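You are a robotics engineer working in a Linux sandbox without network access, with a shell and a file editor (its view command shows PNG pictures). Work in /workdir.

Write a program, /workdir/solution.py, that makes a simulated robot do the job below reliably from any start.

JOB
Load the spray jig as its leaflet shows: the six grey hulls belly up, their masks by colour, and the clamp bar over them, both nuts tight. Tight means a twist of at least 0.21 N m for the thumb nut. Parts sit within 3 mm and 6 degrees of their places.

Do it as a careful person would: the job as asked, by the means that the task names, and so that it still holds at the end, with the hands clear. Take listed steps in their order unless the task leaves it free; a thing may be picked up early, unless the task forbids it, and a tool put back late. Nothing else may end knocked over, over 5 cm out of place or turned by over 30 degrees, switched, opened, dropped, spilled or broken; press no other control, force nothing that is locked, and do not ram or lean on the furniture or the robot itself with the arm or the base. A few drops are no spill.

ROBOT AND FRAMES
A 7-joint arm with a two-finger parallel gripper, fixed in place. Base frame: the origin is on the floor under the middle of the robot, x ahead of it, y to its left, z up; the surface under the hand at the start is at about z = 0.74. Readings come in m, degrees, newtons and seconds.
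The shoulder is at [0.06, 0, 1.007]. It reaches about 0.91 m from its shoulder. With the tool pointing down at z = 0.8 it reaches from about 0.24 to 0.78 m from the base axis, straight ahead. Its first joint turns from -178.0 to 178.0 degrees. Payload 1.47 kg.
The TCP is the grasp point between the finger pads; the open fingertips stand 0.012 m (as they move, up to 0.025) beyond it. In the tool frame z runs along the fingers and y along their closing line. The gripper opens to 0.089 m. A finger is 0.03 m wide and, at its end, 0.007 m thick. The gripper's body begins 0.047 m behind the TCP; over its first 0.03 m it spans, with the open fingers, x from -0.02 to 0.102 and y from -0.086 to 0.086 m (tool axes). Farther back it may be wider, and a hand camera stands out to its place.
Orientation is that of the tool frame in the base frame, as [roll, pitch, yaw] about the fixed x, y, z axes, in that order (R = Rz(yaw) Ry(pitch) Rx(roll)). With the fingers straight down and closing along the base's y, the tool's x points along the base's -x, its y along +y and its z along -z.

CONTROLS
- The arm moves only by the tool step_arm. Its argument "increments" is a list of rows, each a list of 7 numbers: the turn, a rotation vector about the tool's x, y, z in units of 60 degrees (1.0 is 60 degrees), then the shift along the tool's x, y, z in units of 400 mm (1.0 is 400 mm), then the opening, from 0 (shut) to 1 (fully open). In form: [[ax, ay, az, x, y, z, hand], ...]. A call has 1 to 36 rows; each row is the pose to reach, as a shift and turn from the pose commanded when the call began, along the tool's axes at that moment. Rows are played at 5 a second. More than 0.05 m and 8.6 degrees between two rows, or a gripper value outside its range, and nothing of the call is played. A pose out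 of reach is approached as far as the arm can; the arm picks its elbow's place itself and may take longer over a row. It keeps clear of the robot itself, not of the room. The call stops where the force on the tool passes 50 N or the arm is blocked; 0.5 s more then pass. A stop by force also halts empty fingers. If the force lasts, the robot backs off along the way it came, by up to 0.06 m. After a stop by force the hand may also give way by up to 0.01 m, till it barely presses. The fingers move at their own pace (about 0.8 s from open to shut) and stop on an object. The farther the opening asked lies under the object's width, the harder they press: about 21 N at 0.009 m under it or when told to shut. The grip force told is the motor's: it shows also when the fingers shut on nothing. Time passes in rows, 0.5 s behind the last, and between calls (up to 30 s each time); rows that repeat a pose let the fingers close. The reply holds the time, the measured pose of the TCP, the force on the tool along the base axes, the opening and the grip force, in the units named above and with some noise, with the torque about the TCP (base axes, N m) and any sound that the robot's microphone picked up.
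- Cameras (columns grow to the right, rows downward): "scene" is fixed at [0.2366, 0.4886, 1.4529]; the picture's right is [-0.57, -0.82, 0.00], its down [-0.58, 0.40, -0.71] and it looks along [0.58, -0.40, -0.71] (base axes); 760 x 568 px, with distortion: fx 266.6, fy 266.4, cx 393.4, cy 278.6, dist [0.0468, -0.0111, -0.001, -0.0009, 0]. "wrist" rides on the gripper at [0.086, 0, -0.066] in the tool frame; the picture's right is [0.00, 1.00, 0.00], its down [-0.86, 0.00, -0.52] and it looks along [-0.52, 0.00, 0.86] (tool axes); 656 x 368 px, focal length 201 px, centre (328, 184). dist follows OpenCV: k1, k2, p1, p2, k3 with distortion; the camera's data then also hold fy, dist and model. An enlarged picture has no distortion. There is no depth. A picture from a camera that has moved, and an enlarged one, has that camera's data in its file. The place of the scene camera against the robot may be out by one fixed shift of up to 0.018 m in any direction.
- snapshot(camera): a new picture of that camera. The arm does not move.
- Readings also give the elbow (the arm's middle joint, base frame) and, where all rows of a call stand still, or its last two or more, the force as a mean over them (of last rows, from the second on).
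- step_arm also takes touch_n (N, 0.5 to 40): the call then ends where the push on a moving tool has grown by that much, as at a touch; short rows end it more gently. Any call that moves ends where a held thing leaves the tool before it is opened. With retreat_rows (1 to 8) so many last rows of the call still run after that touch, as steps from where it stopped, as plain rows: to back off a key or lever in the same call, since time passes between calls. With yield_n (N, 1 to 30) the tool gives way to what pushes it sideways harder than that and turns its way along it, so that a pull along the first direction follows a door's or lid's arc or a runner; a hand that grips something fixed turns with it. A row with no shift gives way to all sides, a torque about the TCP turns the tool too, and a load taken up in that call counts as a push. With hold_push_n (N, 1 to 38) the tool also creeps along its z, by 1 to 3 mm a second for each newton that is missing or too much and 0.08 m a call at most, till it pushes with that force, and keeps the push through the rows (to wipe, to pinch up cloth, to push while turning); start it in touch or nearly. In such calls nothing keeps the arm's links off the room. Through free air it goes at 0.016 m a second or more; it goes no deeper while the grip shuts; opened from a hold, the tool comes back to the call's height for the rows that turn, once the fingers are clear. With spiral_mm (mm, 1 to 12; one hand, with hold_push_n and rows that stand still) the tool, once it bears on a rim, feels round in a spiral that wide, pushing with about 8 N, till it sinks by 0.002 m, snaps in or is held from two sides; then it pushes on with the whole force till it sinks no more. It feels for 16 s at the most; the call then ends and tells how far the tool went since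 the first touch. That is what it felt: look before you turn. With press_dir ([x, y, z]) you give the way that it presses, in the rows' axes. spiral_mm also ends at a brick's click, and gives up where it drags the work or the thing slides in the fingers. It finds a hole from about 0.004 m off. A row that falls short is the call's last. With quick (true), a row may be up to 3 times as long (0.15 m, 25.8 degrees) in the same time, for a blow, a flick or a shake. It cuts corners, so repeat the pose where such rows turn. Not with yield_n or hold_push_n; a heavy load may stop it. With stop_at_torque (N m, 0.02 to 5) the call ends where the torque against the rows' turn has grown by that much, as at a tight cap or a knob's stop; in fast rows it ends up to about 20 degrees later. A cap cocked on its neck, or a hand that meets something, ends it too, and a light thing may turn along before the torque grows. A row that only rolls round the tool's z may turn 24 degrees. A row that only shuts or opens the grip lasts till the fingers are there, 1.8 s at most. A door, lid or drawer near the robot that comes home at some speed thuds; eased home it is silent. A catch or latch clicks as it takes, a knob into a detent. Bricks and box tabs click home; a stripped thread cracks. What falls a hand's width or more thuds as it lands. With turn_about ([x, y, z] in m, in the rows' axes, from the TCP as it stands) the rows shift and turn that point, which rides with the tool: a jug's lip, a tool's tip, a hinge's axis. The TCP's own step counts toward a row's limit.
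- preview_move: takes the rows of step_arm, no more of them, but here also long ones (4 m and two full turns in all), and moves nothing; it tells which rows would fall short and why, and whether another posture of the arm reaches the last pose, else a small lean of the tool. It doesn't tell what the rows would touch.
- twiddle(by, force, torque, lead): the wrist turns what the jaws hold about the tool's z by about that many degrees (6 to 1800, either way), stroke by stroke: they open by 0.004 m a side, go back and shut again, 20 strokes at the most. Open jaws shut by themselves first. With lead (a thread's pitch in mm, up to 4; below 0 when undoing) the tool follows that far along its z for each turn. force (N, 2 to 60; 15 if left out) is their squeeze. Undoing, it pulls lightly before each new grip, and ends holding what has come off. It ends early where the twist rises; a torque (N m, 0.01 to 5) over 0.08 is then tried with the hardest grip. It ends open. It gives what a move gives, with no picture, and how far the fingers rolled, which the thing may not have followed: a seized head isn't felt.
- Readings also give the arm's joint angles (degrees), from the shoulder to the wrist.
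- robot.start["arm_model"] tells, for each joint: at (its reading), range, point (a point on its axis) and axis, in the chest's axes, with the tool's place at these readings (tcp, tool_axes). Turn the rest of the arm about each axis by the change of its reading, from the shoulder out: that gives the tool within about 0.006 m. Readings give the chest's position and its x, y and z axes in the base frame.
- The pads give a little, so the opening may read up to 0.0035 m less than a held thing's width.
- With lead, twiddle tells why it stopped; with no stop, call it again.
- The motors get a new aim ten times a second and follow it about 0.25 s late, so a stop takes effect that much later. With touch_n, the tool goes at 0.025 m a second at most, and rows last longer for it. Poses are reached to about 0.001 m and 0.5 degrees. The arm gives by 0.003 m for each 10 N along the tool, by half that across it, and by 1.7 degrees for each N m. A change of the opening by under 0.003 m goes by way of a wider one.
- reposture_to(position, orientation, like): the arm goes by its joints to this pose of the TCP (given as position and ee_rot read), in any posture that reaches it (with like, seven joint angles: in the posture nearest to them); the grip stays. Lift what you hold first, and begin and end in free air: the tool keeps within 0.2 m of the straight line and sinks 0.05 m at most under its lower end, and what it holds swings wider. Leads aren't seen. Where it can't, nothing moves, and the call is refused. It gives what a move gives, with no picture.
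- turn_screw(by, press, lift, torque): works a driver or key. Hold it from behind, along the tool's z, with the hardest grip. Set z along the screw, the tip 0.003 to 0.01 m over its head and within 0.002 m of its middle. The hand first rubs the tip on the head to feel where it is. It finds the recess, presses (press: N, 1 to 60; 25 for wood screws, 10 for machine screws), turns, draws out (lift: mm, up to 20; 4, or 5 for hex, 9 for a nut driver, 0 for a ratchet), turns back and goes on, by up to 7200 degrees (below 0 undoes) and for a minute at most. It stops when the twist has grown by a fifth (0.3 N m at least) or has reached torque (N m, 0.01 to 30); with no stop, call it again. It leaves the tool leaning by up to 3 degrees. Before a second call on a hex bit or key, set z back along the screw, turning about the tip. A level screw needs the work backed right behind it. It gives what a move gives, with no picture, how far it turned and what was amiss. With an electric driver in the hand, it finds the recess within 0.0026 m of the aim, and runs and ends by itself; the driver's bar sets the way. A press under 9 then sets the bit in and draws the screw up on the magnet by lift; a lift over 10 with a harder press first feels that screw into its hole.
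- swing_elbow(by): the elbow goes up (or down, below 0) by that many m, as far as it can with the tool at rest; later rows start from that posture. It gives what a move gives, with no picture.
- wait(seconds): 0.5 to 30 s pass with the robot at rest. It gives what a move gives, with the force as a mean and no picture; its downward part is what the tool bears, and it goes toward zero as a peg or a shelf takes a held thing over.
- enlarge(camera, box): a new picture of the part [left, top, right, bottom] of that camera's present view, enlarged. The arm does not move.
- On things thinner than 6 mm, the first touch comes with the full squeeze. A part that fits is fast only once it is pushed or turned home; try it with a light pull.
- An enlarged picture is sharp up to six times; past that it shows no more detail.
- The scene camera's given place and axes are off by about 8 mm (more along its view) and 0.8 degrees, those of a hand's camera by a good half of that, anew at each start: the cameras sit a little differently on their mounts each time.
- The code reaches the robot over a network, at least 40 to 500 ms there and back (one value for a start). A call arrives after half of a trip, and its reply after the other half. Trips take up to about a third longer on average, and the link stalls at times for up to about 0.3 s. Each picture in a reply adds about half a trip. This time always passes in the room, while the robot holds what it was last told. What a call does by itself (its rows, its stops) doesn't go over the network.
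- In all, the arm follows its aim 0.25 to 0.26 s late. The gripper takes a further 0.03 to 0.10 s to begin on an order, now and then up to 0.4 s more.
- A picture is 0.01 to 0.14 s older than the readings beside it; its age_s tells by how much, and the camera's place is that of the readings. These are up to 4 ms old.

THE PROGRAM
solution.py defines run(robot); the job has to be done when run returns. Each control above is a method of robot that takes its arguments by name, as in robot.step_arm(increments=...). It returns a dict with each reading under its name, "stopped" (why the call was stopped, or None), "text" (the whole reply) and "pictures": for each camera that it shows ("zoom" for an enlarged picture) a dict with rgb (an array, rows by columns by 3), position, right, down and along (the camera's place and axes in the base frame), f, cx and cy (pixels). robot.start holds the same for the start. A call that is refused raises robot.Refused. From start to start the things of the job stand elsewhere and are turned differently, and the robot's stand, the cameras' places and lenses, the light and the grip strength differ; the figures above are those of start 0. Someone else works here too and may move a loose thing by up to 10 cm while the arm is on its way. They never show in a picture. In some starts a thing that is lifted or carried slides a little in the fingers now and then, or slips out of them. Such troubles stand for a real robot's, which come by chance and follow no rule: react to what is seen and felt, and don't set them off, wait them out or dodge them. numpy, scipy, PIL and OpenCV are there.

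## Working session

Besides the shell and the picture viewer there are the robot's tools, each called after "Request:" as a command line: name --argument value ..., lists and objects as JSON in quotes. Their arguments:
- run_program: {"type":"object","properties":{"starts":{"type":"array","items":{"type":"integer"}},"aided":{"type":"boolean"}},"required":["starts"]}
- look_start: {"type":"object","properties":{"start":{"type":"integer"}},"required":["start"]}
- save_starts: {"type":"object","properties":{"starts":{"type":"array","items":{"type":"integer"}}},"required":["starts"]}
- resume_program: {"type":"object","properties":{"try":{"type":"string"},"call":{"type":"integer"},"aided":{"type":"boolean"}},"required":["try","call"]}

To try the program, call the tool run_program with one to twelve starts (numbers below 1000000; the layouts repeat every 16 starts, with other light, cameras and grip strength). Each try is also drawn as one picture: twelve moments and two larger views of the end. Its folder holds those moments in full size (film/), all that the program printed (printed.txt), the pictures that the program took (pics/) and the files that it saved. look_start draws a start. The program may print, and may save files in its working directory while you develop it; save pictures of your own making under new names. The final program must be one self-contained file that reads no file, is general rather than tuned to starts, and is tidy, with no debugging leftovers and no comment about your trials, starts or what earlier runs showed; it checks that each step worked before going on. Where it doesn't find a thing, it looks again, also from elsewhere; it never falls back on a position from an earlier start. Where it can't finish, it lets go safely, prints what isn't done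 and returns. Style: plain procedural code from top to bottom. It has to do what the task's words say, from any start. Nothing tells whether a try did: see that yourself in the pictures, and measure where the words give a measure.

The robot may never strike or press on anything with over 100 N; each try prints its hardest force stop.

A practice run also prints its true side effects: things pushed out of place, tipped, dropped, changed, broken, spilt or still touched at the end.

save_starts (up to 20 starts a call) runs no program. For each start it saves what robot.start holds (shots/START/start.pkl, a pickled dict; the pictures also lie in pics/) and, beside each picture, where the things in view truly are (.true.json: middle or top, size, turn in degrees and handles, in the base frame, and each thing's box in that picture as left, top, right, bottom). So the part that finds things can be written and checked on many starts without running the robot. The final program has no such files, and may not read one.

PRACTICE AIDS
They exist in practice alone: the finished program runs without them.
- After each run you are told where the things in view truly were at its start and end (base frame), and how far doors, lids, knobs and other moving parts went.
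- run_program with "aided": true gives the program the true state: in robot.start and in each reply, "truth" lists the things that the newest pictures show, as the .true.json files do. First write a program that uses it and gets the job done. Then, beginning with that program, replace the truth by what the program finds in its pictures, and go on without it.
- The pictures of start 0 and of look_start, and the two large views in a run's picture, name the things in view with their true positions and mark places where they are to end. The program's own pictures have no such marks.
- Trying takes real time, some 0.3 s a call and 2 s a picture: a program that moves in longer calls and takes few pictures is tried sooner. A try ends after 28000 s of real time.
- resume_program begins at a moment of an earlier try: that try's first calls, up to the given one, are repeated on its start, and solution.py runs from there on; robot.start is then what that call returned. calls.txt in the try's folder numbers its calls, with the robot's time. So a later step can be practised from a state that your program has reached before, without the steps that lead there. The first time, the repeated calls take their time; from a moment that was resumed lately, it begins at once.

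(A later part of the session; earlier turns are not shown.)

```bash
cd /workdir && cat src/d_see.py src/e_jig.py src/f_find.py
```

```text
# ---------------------------------------------------------------- seeing

def photograph(robot, points=None, margin=0.0):
    """A view from the hand camera, enlarged so that it takes in the points and a margin round them."""
    middle, half = PICTURE / 2, PICTURE / 2
    if points is not None:
        points = apply(inverse(state['tool'] @ state['mount']), points)
        low, high = ((points[:, :2] + side * margin) / np.maximum(points[:, 2:], 0.01) * state['focal'] + middle for side in (-1, 1))
        low, high = np.clip(low.min(axis=0), 0, PICTURE), np.clip(high.max(axis=0), 0, PICTURE)
        half = half * max(1 / 6, *(high - low) / PICTURE)
        middle = np.clip((low + high) / 2, half, PICTURE - half)
    box = np.r_[middle - half, middle + half].round().astype(int).tolist()
    return develop(robot.enlarge(camera='wrist', box=box)['pictures']['zoom'])


def develop(picture):
    """A view: the picture with the tool's pose. The camera's reported place has a steady offset from the arm's readings."""
    told = np.eye(4)
    told[:3] = np.c_[picture['right'], picture['down'], picture['along'], picture['position']]
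    expected = inverse(state['from_base']) @ state['tool'] @ CAMERA_MOUNT
    state['offsets'].append(np.r_[told[:3, 3] - expected[:3, 3], untwist(told @ inverse(expected))[3:]])
    offset = np.median(state['offsets'], axis=0)
    camera = moved_to(twist([0, 0, 0, *-offset[3:]]) @ told, *told[:3, 3] - offset[:3])
    return {'image': np.array(picture['rgb'], np.float32) / state['white'], 'opening': state['reply']['width'],
            'tool': state['from_base'] @ camera @ inverse(CAMERA_MOUNT),
            'focal': picture['f'], 'centre': np.array([picture['cx'], picture['cy']]) - 0.5}


def camera_of(view):
    return view['tool'] @ state['mount']


def project(view, points):
    """The pixels of points that are given in the camera's frame."""
    return points[..., :2] / np.maximum(points[..., 2:], 0.001) * view['focal'] + view['centre']


def sample(view, pixels):
    pixels = pixels.astype(np.float32)
    return cv2.remap(view['image'], pixels[..., 0], pixels[..., 1], cv2.INTER_LINEAR, borderMode=cv2.BORDER_REPLICATE)


def in_sight(view, points):
    """Which points, given in the camera's frame, lie in the picture and are not hidden by the hand."""
    pixels = project(view, points)
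    seen = np.all((pixels > 2) & (pixels < np.array(view['image'].shape[1::-1]) - 3), axis=-1)
    eye, rays = state['mount'][:3, 3], points @ state['mount'][:3, :3].T + 1e-9
    for box in hand_boxes(view['opening'])[:10]:
        low, high = (box[0] - eye) / rays, (box[1] - eye) / rays
        entry, leaving = np.minimum(low, high).max(axis=-1), np.maximum(low, high).min(axis=-1)
        seen &= (entry > leaving) | (entry > 0.98) | (leaving < 0)
    return seen


def colours(view, points):
    """The colours at a grid of points, and which of them are in sight."""
    points = apply(inverse(camera_of(view)), points)
    return sample(view, project(view, points)), in_sight(view, points)


def colour_name(colour):
    red, green, blue = colour
    if blue > 1.4 * red + 0.05:
        return 'blue'
    if green > 1.13 * max(red, blue) + 0.01:
        return 'green'
    if red > 1.4 * blue + 0.05:
        return 'brown' if green < 0.685 * red else 'brass' if red > 2.3 * blue else 'wood'
    if green < 0.35:
        return 'black'
    return 'cream' if red > 1.075 * blue and green > 1.035 * blue else 'grey'


def shade(image):
    """Brightness on a scale on which an edge is about as strong in shadow as in light."""
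    return np.log(image + 0.25)


def grid(middle, reach, z, step):
    xs, ys = (np.arange(middle[k] - reach[k], middle[k] + reach[k], step) for k in (0, 1))
    return np.dstack(np.meshgrid(xs, ys, [z]))


def edges_near(view, shape, place, values, reach):
    """For each point of a shape in sight: the edges across it in the picture, their weights, and how the values move it."""
    at = place(values)
    shape = shape[showing(shape, inverse(at)[:3, 3]) & in_sight(view, apply(at, shape[:, 0]))]
    steps = np.arange(-int(reach) - 2, int(reach) + 3)
    if not len(shape):
        return np.zeros((0, len(steps) - 4)), np.zeros((0, len(steps) - 4)), np.zeros((0, len(values)))
    pixels = project(view, apply(at, shape[:, 0]))
    along = project(view, apply(at, shape[:, 0] + 1e-4 * shape[:, 1])) - pixels
    along /= np.linalg.norm(along, axis=1, keepdims=True) + 1e-12
    across = along[:, ::-1] * [1, -1]
    profile = np.mean([sample(view, (pixels + k * along)[:, None] + steps[:, None] * across[:, None]) for k in (-1, 0, 1)], axis=0)
    rise = np.linalg.norm(shade(profile[:, 2:]) - shade(profile[:, :-2]), axis=2)
    before, peak, after = rise[:, :-2], rise[:, 1:-1], rise[:, 2:]
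    offsets = steps[2:-2] + np.clip(0.5 * (before - after) / np.minimum(before - 2 * peak + after, -1e-6), -1, 1)
    weights = ((peak >= before) & (peak > after)) * peak ** 2 / (peak ** 2 + FAINT_EDGE ** 2)
    slopes = [((project(view, apply(place(values + 1e-5 * unit), shape[:, 0])) - pixels) * across).sum(axis=1) / 1e-5 for unit in np.eye(len(values))]
    return offsets, weights, np.transpose(slopes)


def align(sights, spread, reach):
    """Fits shapes to pictures. A sight is a view, a shape, and the shape's pose in the camera's frame as a function of
    the values sought; spread tells how far each may lie from zero. Returns them and the share of edges that was found."""
    values, spread = np.zeros(len(spread)), np.array(spread)
    for reach in (reach, max(reach / 2, 4), 4):
        offsets, weights, slopes = (np.vstack(rows) for rows in zip(*[edges_near(*sight, values, reach) for sight in sights]))
        change = np.zeros(len(values))
        for blur in np.geomspace(reach / 2, max(reach / 6, 1), 12):
            pull = weights * np.exp(-0.5 * ((offsets - (slopes @ change)[:, None]) / blur) ** 2)
            total = pull.sum(axis=1) + 1e-9
            trusted = slopes.T * total / (total + 0.3) / (2 + blur) ** 2
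            change = np.linalg.solve(trusted @ slopes + np.diag(spread ** -2), trusted @ ((pull * offsets).sum(axis=1) / total) - values / spread ** 2)
        values = values + change
    return values, pull.max(axis=1).sum() / max(len(pull), 20)


# ---------------------------------------------------------------- the jig and its leaflet

def balance(view):
    """Takes the bright things in a view to be white."""
    image = view['image'].reshape(-1, 3)
    low, high = np.percentile(image.sum(axis=1), (75, 90))
    white = np.median(image[(image.sum(axis=1) >= low) & (image.sum(axis=1) <= high)], axis=0)
    view['image'] /= white
    state['white'] = state['white'] * white


def labels_in(view, middle, reach, step):
    """The middles of the red patches that have the size of the jig's labels."""
    points = grid(middle, (reach, reach), PLATE, step)
    image, seen = colours(view, points)
    red, green, blue = image.transpose(2, 0, 1)
    count, patches = cv2.connectedComponents(np.uint8(seen & (np.minimum(red - 2 * green + blue, red - blue) > 0.25 * red + 0.03)))
    found = []
    for number in range(1, count):
        centre, sides, _ = cv2.minAreaRect(np.float32(points[patches == number][:, :2] * 1000))
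        if 11 < min(sides) < 26 and 28 < max(sides) < 46:
            found.append(np.array([*centre, 1000 * PLATE]) / 1000)
    return found


def jig_in(view):
    """The jig's pose from two labels with grey plate between them, or None."""
    for left, right in permutations(labels_in(view, view['tool'][:2, 3], 0.6, 0.002), 2):
        x, y, _ = right - left
        jig = pose(*(left + right)[:2] / 2, 0, np.degrees(np.arctan2(y, x))) @ pose(y=-LABEL_Y)
        if abs(np.hypot(x, y) - 2 * LABEL_X) < 0.025 and apply(inverse(jig), shoulder())[1] < 0:
            image, seen = colours(view, apply(jig, grid((0, -0.04), (0.17, 0.02), PLATE, 0.004)))
            if np.mean((np.ptp(image, axis=2) < 0.15) & (image.min(axis=2) > 0.3) & seen) > 0.75:
                return jig
    return None


def fit_labels(sightings, mount_spread):
    """Finds the jig's pose, and how the camera really sits on the hand, from close pictures of the two labels."""
    def place(view, side, base):
        return lambda values: (inverse(camera_of(view) @ twist((base + values)[:6])) @ shifted_jig(base + values)
                               @ pose(side * LABEL_X, LABEL_Y, PLATE))

    def shifted_jig(values):
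        return state['jig'] @ pose(values[6], values[7], 0, np.degrees(values[8]))

    def misfit(values):
        return np.hstack([values / spread] + [project(view, place(view, side, 0)(values)[:3, 3]) - pixel for view, side, pixel in sightings])

    spread = np.r_[np.repeat([0.004, 0.02], 3) * mount_spread, 0.02, 0.02, 0.05]
    rough = least_squares(misfit, np.zeros(9), x_scale=spread, loss='soft_l1', f_scale=3).x
    fine, support = align([(view, SHAPES['label'], place(view, side, rough)) for view, side, _ in sightings], spread, 10)
    state['jig'], state['mount'] = shifted_jig(rough + fine), state['mount'] @ twist((rough + fine)[:6])
    return support


def sight_label(view, side):
    """A list with the sighting of a label in a view, if it is there."""
    found = labels_in(view, apply(state['jig'], [side * LABEL_X, LABEL_Y, PLATE]), 0.05, 0.0005)
    return [(view, side, project(view, apply(inverse(camera_of(view)), point))) for point in found[:1]]


def largest_patch(points, chosen):
    """The pose, length and width of the largest patch among the chosen points of a grid. The pose's x runs along it."""
    chosen = cv2.morphologyEx(np.uint8(chosen), cv2.MORPH_OPEN, np.ones((3, 3)))
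    count, patches, measures, _ = cv2.connectedComponentsWithStats(chosen)
    if count < 2:
        return np.eye(4), 0.0, 0.0
    centre, sides, angle = cv2.minAreaRect(np.float32(1000 * points[patches == 1 + np.argmax(measures[1:, 4])][:, :2]))
    angle += 90 * (sides[0] < sides[1])
    return pose(centre[0] / 1000, centre[1] / 1000, 0, (angle + 90) % 180 - 90), max(sides) / 1000, min(sides) / 1000


def board_in(view):
    """The pose of the wooden board on which the bar and the washers lie, from its front edge, or None."""
    points = grid((0, -0.15), (0.3, 0.08), TABLE + BOARD[2], 0.001)
    red, green, blue = colours(view, points)[0].transpose(2, 0, 1)
    at, length, width = largest_patch(points, (red > 1.3 * blue) & (red < 2.3 * blue) & (green > 0.7 * red))
    return at @ pose(0, (BOARD[1] - width) / 2, TABLE) if abs(length - BOARD[0]) < 0.02 else None


def mask_colours_in(view):
    """The masks' colours from left to right, read along the blue bar in the leaflet's view from above, or None."""
    points = grid((0.135, 0.05), (0.085, 0.03), 0, 0.0005)
    red, _, blue = colours(view, apply(LEAFLET, points))[0].transpose(2, 0, 1)
    bar, length, _ = largest_patch(points, blue > 1.4 * red + 0.05)
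    names = []
    for nest in NESTS:
        spots = np.vstack([grid((nest, side), (0.019, 0.016), 0, 0.002) for side in (-0.035, 0.035)])
        image, seen = colours(view, apply(LEAFLET @ bar, spots * length / 0.396))
        votes = [colour_name(colour) for colour in image[seen]]
        names += [name for name in KINDS['mask']['colours'] if votes.count(name) > 0.45 * seen.size]
    return names if length > 0.09 and len(names) == len(NESTS) else None


# ---------------------------------------------------------------- finding parts in a view
# A part is a dict with its kind, colour and pose, and with its seat once it is in place.

def is_round(kind):
    return KINDS[kind]['size'][0] == KINDS[kind]['size'][1]


def middle_of(part):
    return apply(part['pose'], [0, 0, KINDS[part['kind']]['size'][2] / 2])


def colour_of(view, kind, at):
    """The name of the colour that a part's top face has, if the part lies at that pose, in the light round it."""
    angles = np.linspace(0, 2 * np.pi, 40)
    loop = np.c_[np.cos(angles), np.sin(angles), np.zeros(40)]
    loop = loop / np.linalg.norm(loop, 2 if is_round(kind) else np.inf, axis=1, keepdims=True) * KINDS[kind]['size']
    (face, around), seen = colours(view, apply(at @ pose(z=KINDS[kind]['face']), [0.36 * loop, 0.8 * loop]))
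    light = np.clip(np.percentile(around.mean(axis=1), 75), 0.5, 1.2)
    return colour_name(np.median(face[seen[0]], axis=0) / light) if seen[0].mean() > 0.8 else None


def edge_field(image):
    """At each pixel, the cosine and sine of twice the edge's direction, scaled by how clear the edge is."""
    across, down = cv2.Sobel(shade(image), -1, 1, 0) / 4, cv2.Sobel(shade(image), -1, 0, 1) / 4
    field = np.dstack([(down ** 2 - across ** 2).sum(axis=2), -2 * (across * down).sum(axis=2)])
    return field / ((across ** 2 + down ** 2).sum(axis=2, keepdims=True) + FAINT_EDGE ** 2)


def doubled(runs):
    """Directions in the form in which an edge field holds them."""
    angles = 2 * np.arctan2(runs[:, 1], runs[:, 0])
    return np.c_[np.cos(angles), np.sin(angles)]


def likely_places(view, kind, middle, reach, floor):
    """Poses at which the picture's edges run as the part's top edges would, the best first."""
    shape, face, step = SHAPES[kind], KINDS[kind]['face'], max(0.001, KINDS[kind]['size'][0] / 220)
    shape = shape[showing(shape, UP + [0, 1e-3, 0]) & (np.abs(shape[:, 0, 2] - face) < 0.005)]
    margin = int(np.linalg.norm(shape[:, 0, :2], axis=1).max() / step) + 1
    points = grid(middle, np.add(reach, margin * step), floor + face, step)
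    image, seen = colours(view, points)
    field = cv2.GaussianBlur(edge_field(image) * seen[..., None], (0, 0), 1)
    yaws, scores = np.arange(0, 1 if is_round(kind) else 180, min(5, 200 / margin)), []
    for yaw in yaws:
        spots, runs = (shape[:, :2] @ pose(yaw=yaw)[:2, :3].T).transpose(1, 0, 2)
        template = np.zeros((2 * margin + 1, 2 * margin + 1, 2), np.float32)
        np.add.at(template, tuple(np.round(spots.T[::-1] / step).astype(int) + margin), doubled(runs))
        scores.append(cv2.matchTemplate(field, template, cv2.TM_CCORR) / len(shape))
    best = np.max(scores, axis=0)
    rows, columns = np.nonzero((best == cv2.dilate(best, np.ones((9, 9)))) & (best > max(0.1, 0.35 * best.max())))
    return [pose(*points[row + margin, column + margin, :2], floor, yaws[np.argmax([score[row, column] for score in scores])])
            for row, column in sorted(zip(rows, columns), key=lambda peak: -best[peak])[:40]]


def likely_hulls(view, middle, reach, floor):
    """Poses at which two dark spots lie where a hull has its screw holes."""
    points = grid(middle, np.add(reach, 0.05), floor + BELLY, 0.0007)
    image, seen = colours(view, points)
    grey = cv2.GaussianBlur(shade(image).mean(axis=2), (0, 0), 1.3)
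    depth = cv2.erode(grey, cv2.circle(np.zeros((15, 15), np.uint8), (7, 7), 6, 1)) - grey
    spots = points[(depth == cv2.dilate(depth, np.ones((9, 9)))) & (depth > 0.06) & seen]
    places = [pose(*first[:2], floor, np.degrees(np.arctan2(*(second - first)[1::-1]))) @ pose(x=0.0425)
              for first, second in permutations(spots, 2) if abs(np.linalg.norm(second - first) - 0.0685) < 0.003]
    return [at for at in places if np.all(np.abs(at[:2, 3] - middle) < reach)]


def fit(views, kind, guess, spread, leeway):
    """The pose of a part near a guess, and the share of its edges that the pictures show there."""
    def place(view):
        return lambda values: inverse(camera_of(view)) @ guess @ twist(values)

    reach = np.clip(leeway * views[0]['focal'] / np.linalg.norm((guess - camera_of(views[0]))[:3, 3]), 4, 60)
    values, support = align([(view, SHAPES[kind], place(view)) for view in views], np.maximum(spread, 1e-6), reach)
    return guess @ twist(values), support


def parts_in(view, kind, middle, reach, floor):
    """What may be parts of one kind in a region of a view, the clearest first."""
    found = []
    for guess in likely_hulls(view, middle, reach, floor) if kind == 'hull' else likely_places(view, kind, middle, reach, floor):
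        colour = colour_of(view, kind, guess)
        if colour in KINDS[kind]['colours']:
            spread = [0.005, 0.005, 0.008, 0, 0, 0] if is_round(kind) else [0.005, 0.005, 0.0005, 0, 0, 0.1]
            at, support = fit([view], kind, guess, spread, 0.002 if kind == 'hull' else 0.004)
            if support > KINDS[kind]['least']:
                found.append({'kind': kind, 'colour': colour, 'pose': at, 'support': support, 'seat': None})
    return sorted(found, key=lambda part: -part['support'])


def overlap(first, second):
    """The share of the smaller of two parts that the other covers, as seen from above."""
    outlines = [cv2.convexHull(np.float32(1000 * body_points(part)[:, :2])) for part in (first, second)]
    return cv2.intersectConvexConvex(*outlines)[0] / min(cv2.contourArea(outline) for outline in outlines)


def body_points(part):
    length, width, height = KINDS[part['kind']]['size']
    return apply(part['pose'], box_points((-length / 2, -width / 2, 0), (length / 2, width / 2, height)))


def search(view, part, pivot, ranges):
    """Looks for a part round its supposed pose, within so many metres along and degrees about the pivot's axes.
    Returns its pose and the share of its edges that the picture shows there."""
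    from_pivot, local = inverse(camera_of(view)) @ pivot, inverse(pivot) @ part['pose']
    shape = placed(SHAPES[part['kind']], local)
    shape = shape[showing(shape, inverse(from_pivot)[:3, 3]) & in_sight(view, apply(from_pivot, shape[:, 0]))]
    if len(shape) < 20:
        return part['pose'], 0.0
    blur = 0.0006 * view['focal'] / np.linalg.norm(from_pivot[:3, 3])
    field = {'image': cv2.GaussianBlur(edge_field(cv2.GaussianBlur(view['image'], (0, 0), 1)), (0, 0), blur)}
    steps = np.repeat([0.001, np.degrees(0.001 / np.linalg.norm(shape[:, 0], axis=1).max())], 3)
    values = [np.arange(-(limit // step), limit // step + 1) * step for limit, step in zip(ranges, steps)]
    shifts, guesses = np.array(list(product(*values[:3]))), []
    for turn in product(*values[3:]):
        turned = placed(shape, from_pivot @ twist([0, 0, 0, *np.radians(turn)]))
        runs = doubled(project(view, turned[:, 0] + 1e-4 * turned[:, 1]) - project(view, turned[:, 0]))
        scores = (sample(field, project(view, turned[:, 0] + (shifts @ from_pivot[:3, :3].T)[:, None])) * runs).sum(axis=(1, 2))
        guesses += [(scores[best], np.r_[shifts[best], np.radians(turn)]) for best in np.argsort(-scores)[:2]]
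    guesses.sort(key=lambda guess: -guess[0])
    starts = [part['pose']] + [pivot @ twist(guess) @ local for _, guess in guesses[:4]]
    spread = [0.001, 0.001, 0.001] + ([0.08, 0.08, 0] if is_round(part['kind']) else [0.02, 0.02, 0.02])
    best, _ = max((fit([view], part['kind'], start, spread, 0.0015) for start in starts), key=lambda result: result[1])
    return fit([view], part['kind'], best, spread, 0.001)
```

```bash
cd /workdir && cat src/g_survey.py src/h_plan.py
```

```text
# ---------------------------------------------------------------- getting to know the bench

def look_from(robot, station, points=None, margin=0.0):
    travel(robot, station, FULL_OPENING)
    play(robot, [state['aim']])
    return photograph(robot, points, margin)


def label_middle(side):
    return apply(state['jig'], [side * LABEL_X, LABEL_Y, PLATE])


def find_jig(robot):
    """Looks round the robot till the jig shows, and makes it the origin."""
    move(robot, raised(state['aim'], max(0, 1.08 - state['aim'][2, 3])))
    for direction in (15, 50, -20, 85, -55, 120, -90):
        station = hand_pose(*(SHOULDER + 0.32 * outward(direction))[:2], 1.08, direction + 90, 20)
        orientation = Rotation.from_matrix(station[:3, :3]).as_euler('xyz', degrees=True)
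        note(robot.reposture_to(position=station[:3, 3].tolist(), orientation=orientation.tolist(), like=[direction, -25, 0, 125, 0, 85, -105]))
        state['aim'] = state['tool']
        view = photograph(robot)
        balance(view)
        jig = jig_in(view)
        if jig is not None:
            change_frame(jig)
            return
    raise Trouble('the jig was not found')


def sight_labels_from_above(robot):
    left = look_from(robot, hand_pose(0, -0.1, 0.98, 90), [label_middle(-1)], 0.04)
    return sight_label(left, -1) + sight_label(photograph(robot, [label_middle(1)], 0.04), 1)


def measure_jig(robot):
    """Fixes the jig's pose, and the camera's on the hand, from pictures of the labels from several sides."""
    sightings = sight_labels_from_above(robot)
    if len(sightings) == 2:
        fit_labels(sightings, 0.001)
    for side, turn, back, aside in ((-1, 90, -0.01, 0), (-1, -90, 0.07, 0.08), (1, -90, -0.01, 0), (1, 90, 0.07, -0.08)):
        label = label_middle(side)
        station = pose(*label[:2], 0.845, bearing(label) + turn) @ hand_pose(-back, -aside, 0, 0)
        sightings += sight_label(look_from(robot, station, [label], 0.04), side)
    return len(sightings) >= 5 and fit_labels(sightings, 1) > 0.5


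def follow_jig(robot):
    """The jig is not fixed to the bench. If it has shifted, so have the parts in it."""
    sightings, before = sight_labels_from_above(robot), state['jig']
    if len(sightings) == 2:
        fit_labels(sightings, 0.001)
    for part in state['parts']:
        if part['seat'] is not None:
            part['pose'] = state['jig'] @ inverse(before) @ part['pose']


def read_leaflet(robot):
    """The seats that the leaflet shows, each with the kind and colour of its part."""
    panel = apply(LEAFLET, grid((0.135, 0.05), (0.08, 0.03), 0, 0.02).reshape(-1, 3))
    for station in (hand_pose(0.11, -0.01, 0.87, 0), hand_pose(0.135, -0.03, 0.88, 90, 25), hand_pose(0.09, -0.03, 0.90, 0)):
        masks = mask_colours_in(look_from(robot, station, panel, 0.01))
        if masks:
            return [{'kind': kind, 'colour': masks[number] if kind == 'mask' else KINDS[kind]['colours'][0],
                     'pose': pose(place, 0, step['seat'], step['yaw'])}
                    for kind, step in STEPS.items() for number, place in enumerate(step['places'])]
    raise Trouble('the leaflet could not be read')


def survey(robot, attempt=0):
    """Finds the loose parts beside and in front of the jig. Each further attempt looks from somewhat elsewhere."""
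    shift, found = pose(*0.025 * min(attempt, 1) * outward(140 * attempt)), []
    for station, middle, reach in ((hand_pose(0.28, 0.017, 0.97, 0, 22), (0.34, 0.02), (0.13, 0.26)),
                                   (hand_pose(0, -0.13, 0.97, 90), (0, -0.15), (0.27, 0.09)),
                                   (hand_pose(-0.28, 0.017, 0.97, 180, 22), (-0.34, 0.02), (0.13, 0.26))):
        corners = [(*np.add(middle, np.multiply(reach, signs)), TABLE) for signs in product((-1, 1), repeat=2)]
        view = look_from(robot, shift @ station, corners, 0.01)
        balance(view)
        found += [part for kind in KINDS for part in parts_in(view, kind, middle, reach, KINDS[kind]['floor'])]
        if state['board'] is None and middle[0] == 0:
            state['board'] = board_in(view)
    state['parts'] = [part for part in state['parts'] if part['seat'] is not None]
    for part in sorted(found, key=lambda part: (list(KINDS).index(part['kind']), -part['support'])):
        if part['kind'] == 'fallen sleeve':
            part.update(kind='sleeve', pose=part['pose'] @ FALLEN)
        wanted = sum(matches(seat, part) for seat in state['seats']) - sum(matches(other, part) for other in state['parts'])
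        if wanted and all(overlap(part, other) < 0.25 for other in state['parts']):
            state['parts'].append(part)


def matches(first, second):
    return (first['kind'], first['colour']) == (second['kind'], second['colour'])


def free_seats(kind):
    return [seat for seat in state['seats'] if seat['kind'] == kind and not any(part['seat'] is seat for part in state['parts'])]


# ---------------------------------------------------------------- planning
# A plan names the tool's pose at the part, the opening with which it comes, and the width that it should find there.

def solids(leaving_out):
    """What stands on the bench and round it, as boxes: the pose of the underside, the size, and the rounding of the sides."""
    jig, board = state['jig'], state['board']
    boxes = [(pose(y=0.372), (2, 0.2, 2), 0), (LEAFLET @ pose(0, 0.155, -0.3), (0.43, 0.31, 0.3), 0), (jig, (0.456, 0.14, PLATE), 0)]
    for side in (-1, 1):
        boxes += [(pose(side * 0.71), (0.4, 2, 0.8), 0), (pose(side * 0.69, 0.27), (0.4, 0.4, 1), 0),
                  (jig @ pose(y=side * 0.059), (0.33, 0.005, 0.777), 0), (jig @ pose(STUDS[side > 0]), (0.006, 0.006, 0.81), 0.003)]
        if board is not None:
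            boxes += [(board @ pose(side * BOARD[0] / 4), (BOARD[0] / 2, *BOARD[1:]), 0),
                      (board @ pose(side * 0.13, 0.027), (0.012, 0.026, 0.014), 0), (board @ pose(side * 0.025, -0.027), (0.012, 0.026, 0.013), 0)]
    for part in state['parts']:
        if part is not leaving_out:
            size = KINDS[part['kind']]['size']
            boxes += [(part['pose'], size, size[0] / 2 * is_round(part['kind']))] + [(part['pose'], KNOB, 0)] * (part['kind'] == 'mask')
    return [(inverse(at @ pose(z=size[2] / 2)), np.array(size) / 2, rounding) for at, size, rounding in boxes]


def clearance(points, room):
    least = 1.0
    for into, half, rounding in room:
        beyond = np.abs(apply(into, points)) - half
        least = min(least, np.maximum(np.hypot(*np.maximum(beyond[:, :2] + rounding, 0).T) - rounding, beyond[:, 2]).min())
    return least


@lru_cache
def hand_points(*openings):
    return np.vstack([box_points(*box) for box in hand_boxes(openings[0])] + [box_points(*box) for box in hand_boxes(openings[1])[[0, 4]]])


def crowding(tool, opening, width, room):
    """A cost for how near the hand comes to other things while its fingers go from one opening to another."""
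    points = apply(tool, hand_points(opening, width))
    gap = min(clearance(points, room), 2 * (points[:, 2].min() - TABLE))
    return np.inf if gap < 0.001 else max(0, 1 - gap / 0.005)


def strain(tool):
    """A cost for how awkward a pose is for the arm."""
    span, bend, wrist = posture(tool)
    if tool[2, 2] > -0.55 or not 0.17 < span < 0.628 or bend < 22 or abs(wrist) > 148:
        return np.inf
    return lean(tool) / 10 + (wrist / 120) ** 4 + max(0, span - 0.61) * 50 + max(0, 30 - bend) / 8


def holds(part, most_pitch):
    """The poses in which the fingers can close on a part: strain, tool, width, and the part's pose as it is taken."""
    kind, found = part['kind'], []
    length, width, height = KNOB if kind == 'mask' else KINDS[kind]['size']
    yaw_step, pitch_step = (15, 10) if is_round(kind) else (90 if kind == 'mask' else 180, 5)
    for at in [part['pose']] + [part['pose'] @ pose(z=height, roll=180)] * is_round(kind):
        for yaw, pitch in product(range(0, 360, yaw_step), range(-most_pitch, most_pitch + 1, pitch_step)):
            tool, across = at @ hand_pose(0, 0, STEPS[kind]['grip'], yaw, pitch), length if yaw % 180 else width
            if tool[2, 2] < -0.55 and abs(tool[2, 1]) < 0.4:
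                # The more the fingers slant, the nearer to their lower corner they take the part.
                edge = 0.015 * np.clip(np.arcsin(tool[2, 0]) / (np.pi / 4), -1, 1)
                tool = raised(tool @ pose(edge, 0, -fingertip(across)), (0.015 - abs(edge)) * abs(tool[2, 0]) - 0.005)
                found.append((strain(tool), tool, across, at))
    return sorted(found, key=lambda hold: hold[0])


def best_goal(goals, grip, width, room):
    """Of several poses for a held part, the easiest to set it down in, and the cost of that."""
    least, best = np.inf, None
    for cost, number in sorted((strain(goal @ inverse(grip)), number) for number, goal in enumerate(goals)):
        if cost < least:
            cost += crowding(goals[number] @ inverse(grip), width + RELEASE, width, room)
        if cost < least:
            least, best = cost, goals[number]
    return least, best


def carrying_plan(part, goals, most_pitch):
    """The easiest grasp with which a part can be taken to one of the goals, or None."""
    room, least, best = solids(part), np.inf, None
    for cost, tool, width, at in holds(part, most_pitch) if goals else []:
        if cost >= least:
            break
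        extra, lift, play_room = min((crowding(raised(tool, lift), width + play_room, width, room) + 200 * lift + 0.6 * (play_room < 0.01), lift, play_room)
                                     for lift, play_room in product((0, 0.002, 0.004, 0.006)[:2 + 2 * (part['kind'] != 'hull')], (0.013, 0.006)))
        if cost + extra < least:
            cost += extra + best_goal(goals, inverse(raised(tool, lift)) @ at, width, room)[0]
            if cost < least:
                least, best = cost, {'tool': raised(tool, lift), 'opening': width + play_room, 'width': width, 'pose': at}
    return best


def seat_poses(part):
    """The poses in which a part would be in place."""
    kind = part['kind']
    turns = range(0, 360, 15 if is_round(kind) else 360 if kind == 'hull' else 180)
    return [state['jig'] @ seat['pose'] @ pose(yaw=turn) for seat in free_seats(kind) if matches(seat, part) for turn in turns]


def free_spots(part):
    """Poses in which a part can be set aside: the bar's on its board, the others' on bare bench within easy reach."""
    if part['kind'] == 'bar':
        return [] if state['board'] is None else [state['board'] @ pose(0, 0.027, 0.014, turn) for turn in (0, 180)]
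    room, spots = solids(part), []
    for x, y in grid((0, -0.04), (0.39, 0.15), 0, 0.03).reshape(-1, 3)[:, :2]:
        distance = np.hypot(*(x, y) - shoulder()[:2])
        for turn in range(-90, 91, 45) if part['kind'] == 'hull' else range(0, 360, 45):
            spot = pose(x, y, TABLE, bearing((x, y)) + turn)
            points = body_points({**part, 'pose': spot})
            if 0.33 < distance < 0.6 and points[:, 1].min() > -0.235:
                gap = clearance(points, room)
                spots += [(distance - 10 * min(gap, 0.03), spot)] * int(gap > 0.012)
    return [spot for _, spot in sorted(spots, key=lambda spot: spot[0])[:60]]


def seating_plan(part):
    return carrying_plan(part, seat_poses(part), {'hull': 30, 'mask': 50, 'sleeve': 50, 'washer': 20}.get(part['kind'], 0))


def regrasping_plan(part):
    return carrying_plan(part, free_spots(part), {'hull': 30, 'bar': 0}.get(part['kind'], 50))


def pressing_pose(point, turn, slant):
    """The shut fingers with their lower edge on a point, slanting towards the robot, the camera away from the leaflet."""
    side = np.sign(point[0])
    return pose(*point, -side * turn, roll=slant) @ hand_pose(0, 0, 0, 90 - 90 * side) @ pose(0, -side * 0.006, -fingertip(0))


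def dragging_plan(part):
    """For a part that is too far off to be gripped: the poses between which the fingers draw it in."""
    if part['kind'] not in ('hull', 'mask'):
        return None
    room, plans = solids(part), []
    top = apply(part['pose'], [0, 0, BELLY if part['kind'] == 'hull' else KNOB[2]])
    for turn, slant, x, y in product((0, 10, 20, 30), (20, 30, 35, 40, 45), (0.30, 0.33, 0.36, 0.39), (-0.06, 0, 0.06, 0.12)):
        goal = np.array([np.sign(top[0]) * x, y, top[2]])
        tool, end = pressing_pose(top, turn, slant), pressing_pose(goal, turn, 15)
        cost = strain(tool) + strain(end) + 100 * max(0, np.hypot(*(goal - shoulder())[:2]) - 0.61) + 5 * np.linalg.norm(goal - top)
        if y < top[1] - 0.04 and cost < np.inf:
            plans.append((cost, tool, end, goal - top))
    for _, tool, end, pull in sorted(plans, key=lambda plan: plan[0]):
        swept = np.vstack([body_points(part) + share * pull for share in np.linspace(0.2, 1, 8)])
        if clearance(swept, room) > 0.008 and all(crowding(at, 0.0, 0.0, room) < 0.5 for at in [tool] + line(tool, end)):
            return {'tool': tool, 'opening': 0.0, 'end': end, 'pull': pull}
    return None


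def choose(kind):
    """The part to deal with next and how: straight to its seat if that can be, and the nearest first."""
    loose = sorted((part for part in state['parts'] if part['seat'] is None), key=lambda part: np.linalg.norm(middle_of(part) - shoulder()))
    due = [part for part in loose if part['kind'] == kind]
    if not due:
        raise Trouble(f'no loose {kind} was found')
    in_the_way = sorted((part for part in loose if part['kind'] != kind), key=lambda part: np.linalg.norm(middle_of(part) - middle_of(due[0])))
    for way, part in [*product((seating_plan, regrasping_plan, dragging_plan), due), *product([regrasping_plan], in_the_way[:2])]:
        plan = way(part)
        if plan:
            return part, way, plan
    raise Trouble(f'no {kind} can be reached')
```

```bash
cd /workdir && cat src/i_handle.py src/j_run.py dev/hooks.py
```

```text
# ---------------------------------------------------------------- handling parts

def look_at(robot, part, leeway=0.012):
    """Measures a part under the hand. Raises Trouble if it is not about where it was supposed to be."""
    kind = part['kind']
    view = photograph(robot, body_points(part), leeway)
    pivot = pose(*middle_of(part))
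    if kind == 'bar':
        part['pose'], support = search(view, part, pivot, (0, leeway, 0.004, 0, 2, 2))
    elif is_round(kind):
        part['pose'], support = search(view, part, pivot, (leeway, leeway, 0.006, 0, 0, 12 * (lean(part['pose']) > 45)))
        part['pose'], support = search(view, part, pose(*middle_of(part)), (0.002, 0.002, 0.003, 24, 24, 0))
    else:
        part['pose'], support = search(view, part, pivot, (leeway, leeway, 0, 0, 0, 1000 * leeway))
    if support < KINDS[kind]['least']:
        raise Trouble(f'a {kind} is not where it was')


def look_at_bar(robot, bar):
    """The bar's ends cannot be seen once it is held, so its holes are measured beforehand."""
    ends = [apply(bar['pose'], [(stud, 0, 0.008)]) for stud in STUDS]
    station = hand_pose(*middle_of(bar)[:2], 0.97, 90)
    views = [look_from(robot, station, ends[0], 0.03), photograph(robot, ends[1], 0.03)]
    for leeway in (0.008, 0.002):
        bar['pose'], support = fit(views, 'bar', bar['pose'], [0.005, 0.005, 0.005, 0, 0.002, 0.02], leeway)
    if support < KINDS['bar']['least']:
        raise Trouble('the bar is not where it was')


def look_at_grip(robot):
    """Measures how the held part sits in the fingers, between which it may slide and swing."""
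    part = state['held']
    part['pose'] = state['tool'] @ part['grip']
    view = photograph(robot, body_points(part), 0.008)
    part['pose'] = view['tool'] @ part['grip']
    pivot = view['tool'] @ pose(z=fingertip(part['width']) - 0.005)
    at, support = search(view, part, pivot, (0.01 * (part['kind'] != 'bar'), 0, 0.01, 0, 20, 0))
    if support < KINDS[part['kind']]['least']:
        raise Trouble(f'the {part["kind"]} does not sit as it should in the fingers')
    part['grip'] = inverse(view['tool']) @ at


def pick_up(robot, part, plan):
    travel(robot, raised(plan['tool'], 0.03), plan['opening'])
    if feel(robot, plan['tool'], 4) and state['tool'][2, 3] > plan['tool'][2, 3] + 0.003:
        raise Trouble(f'the fingers met something on their way to a {part["kind"]}')
    if abs(set_fingers(robot, 0) - plan['width']) > 0.003:
        set_fingers(robot, plan['opening'])
        raise Trouble(f'the fingers did not close on the {part["kind"]} as planned')
    grip = inverse(state['tool']) @ plan['pose']
    part.update(grip=pose(y=-apply(grip, [0, 0, STEPS[part['kind']]['grip']])[1]) @ grip, width=plan['width'], seat=None)
    state['held'] = part
    move(robot, raised(state['aim'], 0.02), step=0.01)


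def lower(robot, goals, rim):
    """Takes the held part to the easiest of the goals and lowers it till it bears. Returns that goal and the gap left."""
    part = state['held']
    room = solids(part)
    _, goal = best_goal(goals, part['grip'], part['width'], room)
    if goal is not None:
        travel(robot, raised(goal @ inverse(part['grip']), rim + 0.012))
        look_at_grip(robot)
    if goal is None or strain(goal @ inverse(part['grip'])) == np.inf:
        raise Trouble(f'the {part["kind"]} cannot be set down as it is held')
    target = goal @ inverse(part['grip'])
    settle(robot, raised(target, rim + 0.003), KINDS[part['kind']]['size'][0])
    feel(robot, raised(target, -0.003), 5)
    return goal, state['tool'][2, 3] - target[2, 3]


def insert(robot, allowed):
    """Lowers the held part into a seat, feeling round for it if it bears on a rim. Returns the seat."""
    part = state['held']
    goals, rim = seat_poses(part), STEPS[part['kind']]['rim']
    for _ in range(3):
        goal, gap = lower(robot, goals, rim)
        if gap > allowed:
            down = state['aim'][:3, :3].T @ -UP
            play(robot, [state['aim']] * 2, hold_push_n=8, spiral_mm=4, press_dir=down.tolist())
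            state['aim'] = state['tool']
            gap = (state['tool'] - goal @ inverse(part['grip']))[2, 3]
        if gap < allowed:
            return min(free_seats(part['kind']), key=lambda seat: difference(state['jig'] @ seat['pose'], goal)[0])
        goals = [goal]
    raise Trouble(f'a {part["kind"]} would not go into its place')


def release(robot):
    part, state['held'] = state['held'], None
    part['pose'] = state['tool'] @ part['grip']
    set_fingers(robot, part['width'] + RELEASE)
    move(robot, raised(state['aim'], 0.015), raised(state['aim'], HOVER), step=0.015)


def in_place(part, seat):
    at = inverse(state['jig'] @ seat['pose']) @ part['pose']
    turn = 0 if is_round(part['kind']) else abs(wrap(heading(at))) if part['kind'] == 'hull' else abs(wrap(2 * heading(at))) / 2
    return np.linalg.norm(at[:3, 3]) < 0.0025 and max(turn, lean(at)) < 4


def put_in_place(robot):
    part = state['held']
    if part['kind'] == 'nut':
        part['seat'] = insert(robot, 0.0085)
        screw_down(robot, part)
        return
    seat = insert(robot, 0.0025)
    release(robot)
    look_at(robot, part, 0.005)
    if in_place(part, seat):
        part['seat'] = seat


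def set_aside(robot):
    lower(robot, free_spots(state['held']), 0.005)
    release(robot)


def drag(robot, part, plan):
    """Presses lightly on a part with the shut fingers and draws it nearer."""
    travel(robot, raised(plan['tool'], 0.02), 0.0)
    if not feel(robot, raised(plan['tool'], -0.006), 3):
        raise Trouble(f'the fingers did not meet the {part["kind"]}')
    start = state['aim']
    end = raised(plan['end'], (start - plan['tool'])[2, 3])
    if not play(robot, line(start, end, 0.012), hold_push_n=4, press_dir=(start[:3, :3].T @ -UP).tolist()):
        part['pose'] = pose(*plan['pull']) @ part['pose']
    state['aim'] = state['tool']
    move(robot, raised(state['aim'], HOVER))


# ---------------------------------------------------------------- the nuts

def turned(tool, axis, angle):
    """The tool's pose after following a nut clockwise by an angle about an upright axis."""
    return pose(*axis, -THREAD_PITCH * angle / 360, -angle) @ pose(*-axis) @ tool


def regrip(robot, nut, wound, opening):
    """Opens, winds the wrist back to that many degrees before its middle, and closes on the nut again."""
    seat = state['jig'] @ nut['seat']['pose']
    target = hand_pose(*seat[:2, 3], seat[2, 3] + 0.002 + fingertip(nut['width']), bearing(seat[:2, 3]) + wound)
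    set_fingers(robot, nut['width'] + 0.01)
    angle = posture(target)[2] - posture(state['aim'])[2]
    count = int(abs(angle) / 23) + 1
    play(robot, [state['aim'] @ pose(yaw=angle * step / count) for step in range(1, count + 1)])
    settle(robot, target)
    if abs(set_fingers(robot, opening) - nut['width']) > 0.003:
        raise Trouble('a nut is no longer on its stud')


def screw_down(robot, nut):
    """Runs a nut down its stud with a light grip and a light push, then tightens it against the measured twist."""
    seat = state['jig'] @ nut['seat']['pose']
    axis = seat[:2, 3]
    for stroke in range(20):
        angles = np.arange(8, STROKE / 2 - posture(state['aim'])[2] + 1, 8)
        stopped = play(robot, [turned(state['aim'], axis, angle) for angle in angles], hold_push_n=3, stop_at_torque=0.12)
        state.update(aim=state['tool'], held=None)
        if stopped or stroke > 10:
            set_fingers(robot, nut['width'] + 0.01)
            nut['pose'] = raised(seat, 0.003)
            nut['pose'], _ = search(photograph(robot, body_points(nut), 0.008), nut, seat, (0.001, 0.001, 0.006, 0, 0, 0))
            if nut['pose'][2, 3] < seat[2, 3] + 0.0007:
                break
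        regrip(robot, nut, STROKE / 2, nut['width'] - 0.004)
    else:
        raise Trouble('a nut would not run down its stud')
    regrip(robot, nut, STROKE / 2, 0)
    for _ in range(80):
        play(robot, [turned(state['aim'], axis, 3)])
        if abs(state['reply']['torque'][2]) > TIGHT and abs(np.mean([note(robot.wait(seconds=0.5))['torque'][2] for _ in range(3)])) > TIGHT:
            nut['tight'] = True
            break
    set_fingers(robot, nut['width'] + 0.01)
    move(robot, raised(state['aim'], HOVER))
    if not nut.get('tight'):
        raise Trouble('a nut would not get tight')


# ---------------------------------------------------------------- the job

def advance(robot, kind):
    """Deals with one part: puts it in place, or makes that possible."""
    part, way, plan = choose(kind)
    if part['kind'] == 'bar':
        look_at_bar(robot, part)
    else:
        travel(robot, raised(plan['tool'], HOVER), max(plan['opening'], 0.03))
        look_at(robot, part)
    plan = way(part)
    if plan and way is dragging_plan:
        drag(robot, part, plan)
    elif plan:
        pick_up(robot, part, plan)
        (put_in_place if way is seating_plan else set_aside)(robot)


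def let_go(robot):
    """Frees the hand after a setback: what it still holds is set down on the bench."""
    part = state['held']
    if part is not None and set_fingers(robot, 0) < part['width'] / 2:
        state['held'] = part = None
    if part is None:
        set_fingers(robot, max(state['reply']['width'] + 0.004, 0.02))
        move(robot, raised(state['aim'], max(0, CARRY + 0.03 - state['aim'][2, 3])))
        return
    try:
        set_aside(robot)
    except Trouble:
        feel(robot, moved_to(state['aim'], *state['aim'][:2, 3], TABLE), 5)
        release(robot)


def load(robot, kind):
    """Does one step of the leaflet. After a setback it looks over the whole bench again."""
    setbacks, troubled = 0, False
    for _ in range(8 + 4 * len(STEPS[kind]['places'])):
        try:
            if troubled:
                let_go(robot)
                follow_jig(robot)
                survey(robot, setbacks - 1)
            troubled = False
            if not free_seats(kind):
                return
            advance(robot, kind)
        except Trouble as trouble:
            setbacks, troubled = setbacks + 1, True
            print(f'Setback: {trouble}.')
            if setbacks > 8:
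                break
    raise Trouble(f'the {kind} step could not be finished')


def run(robot):
    state.update(from_base=np.eye(4), jig=np.eye(4), mount=CAMERA_MOUNT, offsets=[], white=np.float32([180, 180, 180]),
                 focal=robot.start['pictures']['wrist']['f'], opening=FULL_OPENING, held=None, board=None, parts=[], seats=[])
    note(robot.start)
    state['aim'] = state['tool']
    try:
        find_jig(robot)
        if not measure_jig(robot) and not measure_jig(robot):
            raise Trouble('the labels of the jig could not be measured')
        state['seats'] = read_leaflet(robot)
        survey(robot)
        for kind in STEPS:
            load(robot, kind)
            follow_jig(robot)
        print('The jig is loaded and both nuts are tight.')
    except (Trouble, robot.Refused) as trouble:
        missing = [f'{len(free_seats(kind))} x {kind}' for kind in STEPS if free_seats(kind)]
        print(f'Not done, because {trouble}. Not in place: {", ".join(missing) or "all parts"}.')
        let_go(robot)


# ================================================================ development hooks
import pickle, time, traceback, os
np.set_printoptions(precision=1, suppress=True, linewidth=220)
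DEV = {'n': 0, 'stages': None}
def log(*a):
    with open('log.txt', 'a') as f: f.write(' '.join(map(str, a)) + '\n')
def fmt(P): return '%s y%.1f l%.1f' % (P[:3, 3] * 1000, heading(P), lean(P))
def now(): return 't%.0f' % state['reply']['t']
def snap_state(): return {k: v for k, v in state.items() if k not in ('reply', 'offsets')}
class Spy:
    def __init__(self, robot): self._r = robot; self.calls = 0
    def __getattr__(self, name):
        f = getattr(self._r, name)
        if not callable(f) or name == 'Refused': return f
        def g(**kw):
            self.calls += 1
            r = f(**kw)
            if 'position' in r:
                T = state['from_base'] @ pose(*r['position'], *r['ee_rot'][::-1]); q = r['joint angles']; m = posture(T)
                log('  c%d t%.0f %s %s %s hy%.1f l%.1f F%s Tz%.2f w%.1f/%.0f q%s m%.2f,%d,%d %s' % (self.calls, r['t'], name[:4], len(kw.get('increments', [])), T[:3, 3] * 1000, wrap(hand_yaw(T)), lean(T), np.array(r['ft_force']), r['torque'][2], r['width'] * 1000, r['finger_force'],
                    np.round(q).astype(int), m[0], m[1], m[2], ' '.join(k[:5] for k in kw if k not in ('increments',))), r['stopped'] or '',
                    *(['\n      ' + '; '.join(r['text'].split('\n')[12:])] if 'spiral_mm' in kw or 'sound' in r['text'] or name == 'twiddle' else []))
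            return r
        return g
_photograph = photograph
def photograph(robot, points=None, margin=0.0):
    view = _photograph(robot, points, margin)
    DEV['n'] += 1; view['n'] = DEV['n']
    small = dict(view, image=np.uint8(np.round(view['image'] * state['white'])), white=state['white'])
    pickle.dump({'view': small, 'state': snap_state(), 'call': robot.calls}, open('v%03d.pkl' % DEV['n'], 'wb'))
    log('  photo v%03d c%d zoom %.1f' % (DEV['n'], robot.calls, view['focal'] / state['focal']))
    return view
_search = search
def search(view, part, pivot, ranges):
    at, support = _search(view, part, pivot, ranges)
    log('  search v%03d %s s%.2f %s moved %s' % (view['n'], part['kind'], support, fmt(at), untwist(inverse(part['pose']) @ at) * [1000, 1000, 1000, 57.3, 57.3, 57.3]))
    pickle.dump({'kind': part['kind'], 'prior': part['pose'], 'at': at, 'pivot': pivot, 'ranges': ranges}, open('s%03d.pkl' % view['n'], 'wb'))
    return at, support
def traced(name, after=None):
    f = globals()[name]
    def g(*a, **k):
        log('>', name, now())
        try: r = f(*a, **k)
        except Trouble as e:
            log('TROUBLE', name, e); raise
        if after: log('<', name, after(r, *a))
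        return r
    globals()[name] = g
def parts_text(): return ''.join('\n      %s %s s%.2f %s %s' % (p['kind'], p['colour'], p['support'], fmt(p['pose']), 'seated' if p['seat'] else '') for p in state['parts'])
traced('find_jig', lambda r, *a: 'shoulder %s' % (shoulder() * 1000))
traced('measure_jig', lambda r, *a: '%s jig %s mount %s' % (r, fmt(state['jig']), untwist(inverse(CAMERA_MOUNT) @ state['mount']) * [1000, 1000, 1000, 57.3, 57.3, 57.3]))
traced('follow_jig', lambda r, *a: 'jig %s %.2f' % (state['jig'][:2, 3] * 1000, heading(state['jig'])))
traced('read_leaflet', lambda r, *a: [s['colour'] for s in r if s['kind'] == 'mask'])
traced('survey', lambda r, *a: 'board %s %s' % (state['board'] is not None and fmt(state['board']), parts_text()))
traced('choose', lambda r, *a: '%s %s %s %s tool %s hy%.0f open %.0f' % (r[1].__name__, r[0]['kind'], r[0]['colour'], fmt(r[0]['pose']), fmt(r[2]['tool']), hand_yaw(r[2]['tool']), r[2]['opening'] * 1000))
traced('look_at_bar', lambda r, robot, bar: fmt(bar['pose']))
traced('lower', lambda r, *a: 'goal %s GAP %.1f' % (fmt(r[0]), r[1] * 1000))
traced('put_in_place', lambda r, *a: 'seated %d' % sum(p['seat'] is not None for p in state['parts']))
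for _name in ('pick_up', 'set_aside', 'drag', 'screw_down', 'let_go', 'load'): traced(_name)
_load = load
def load(robot, kind):
    if DEV['stages'] is None or kind in DEV['stages']: _load(robot, kind)
_run = run
def run(robot):
    robot = Spy(robot)
    try: _run(robot)
    except Exception:
        log(traceback.format_exc()); print(traceback.format_exc()[-600:])
    log('END', now(), parts_text())
```

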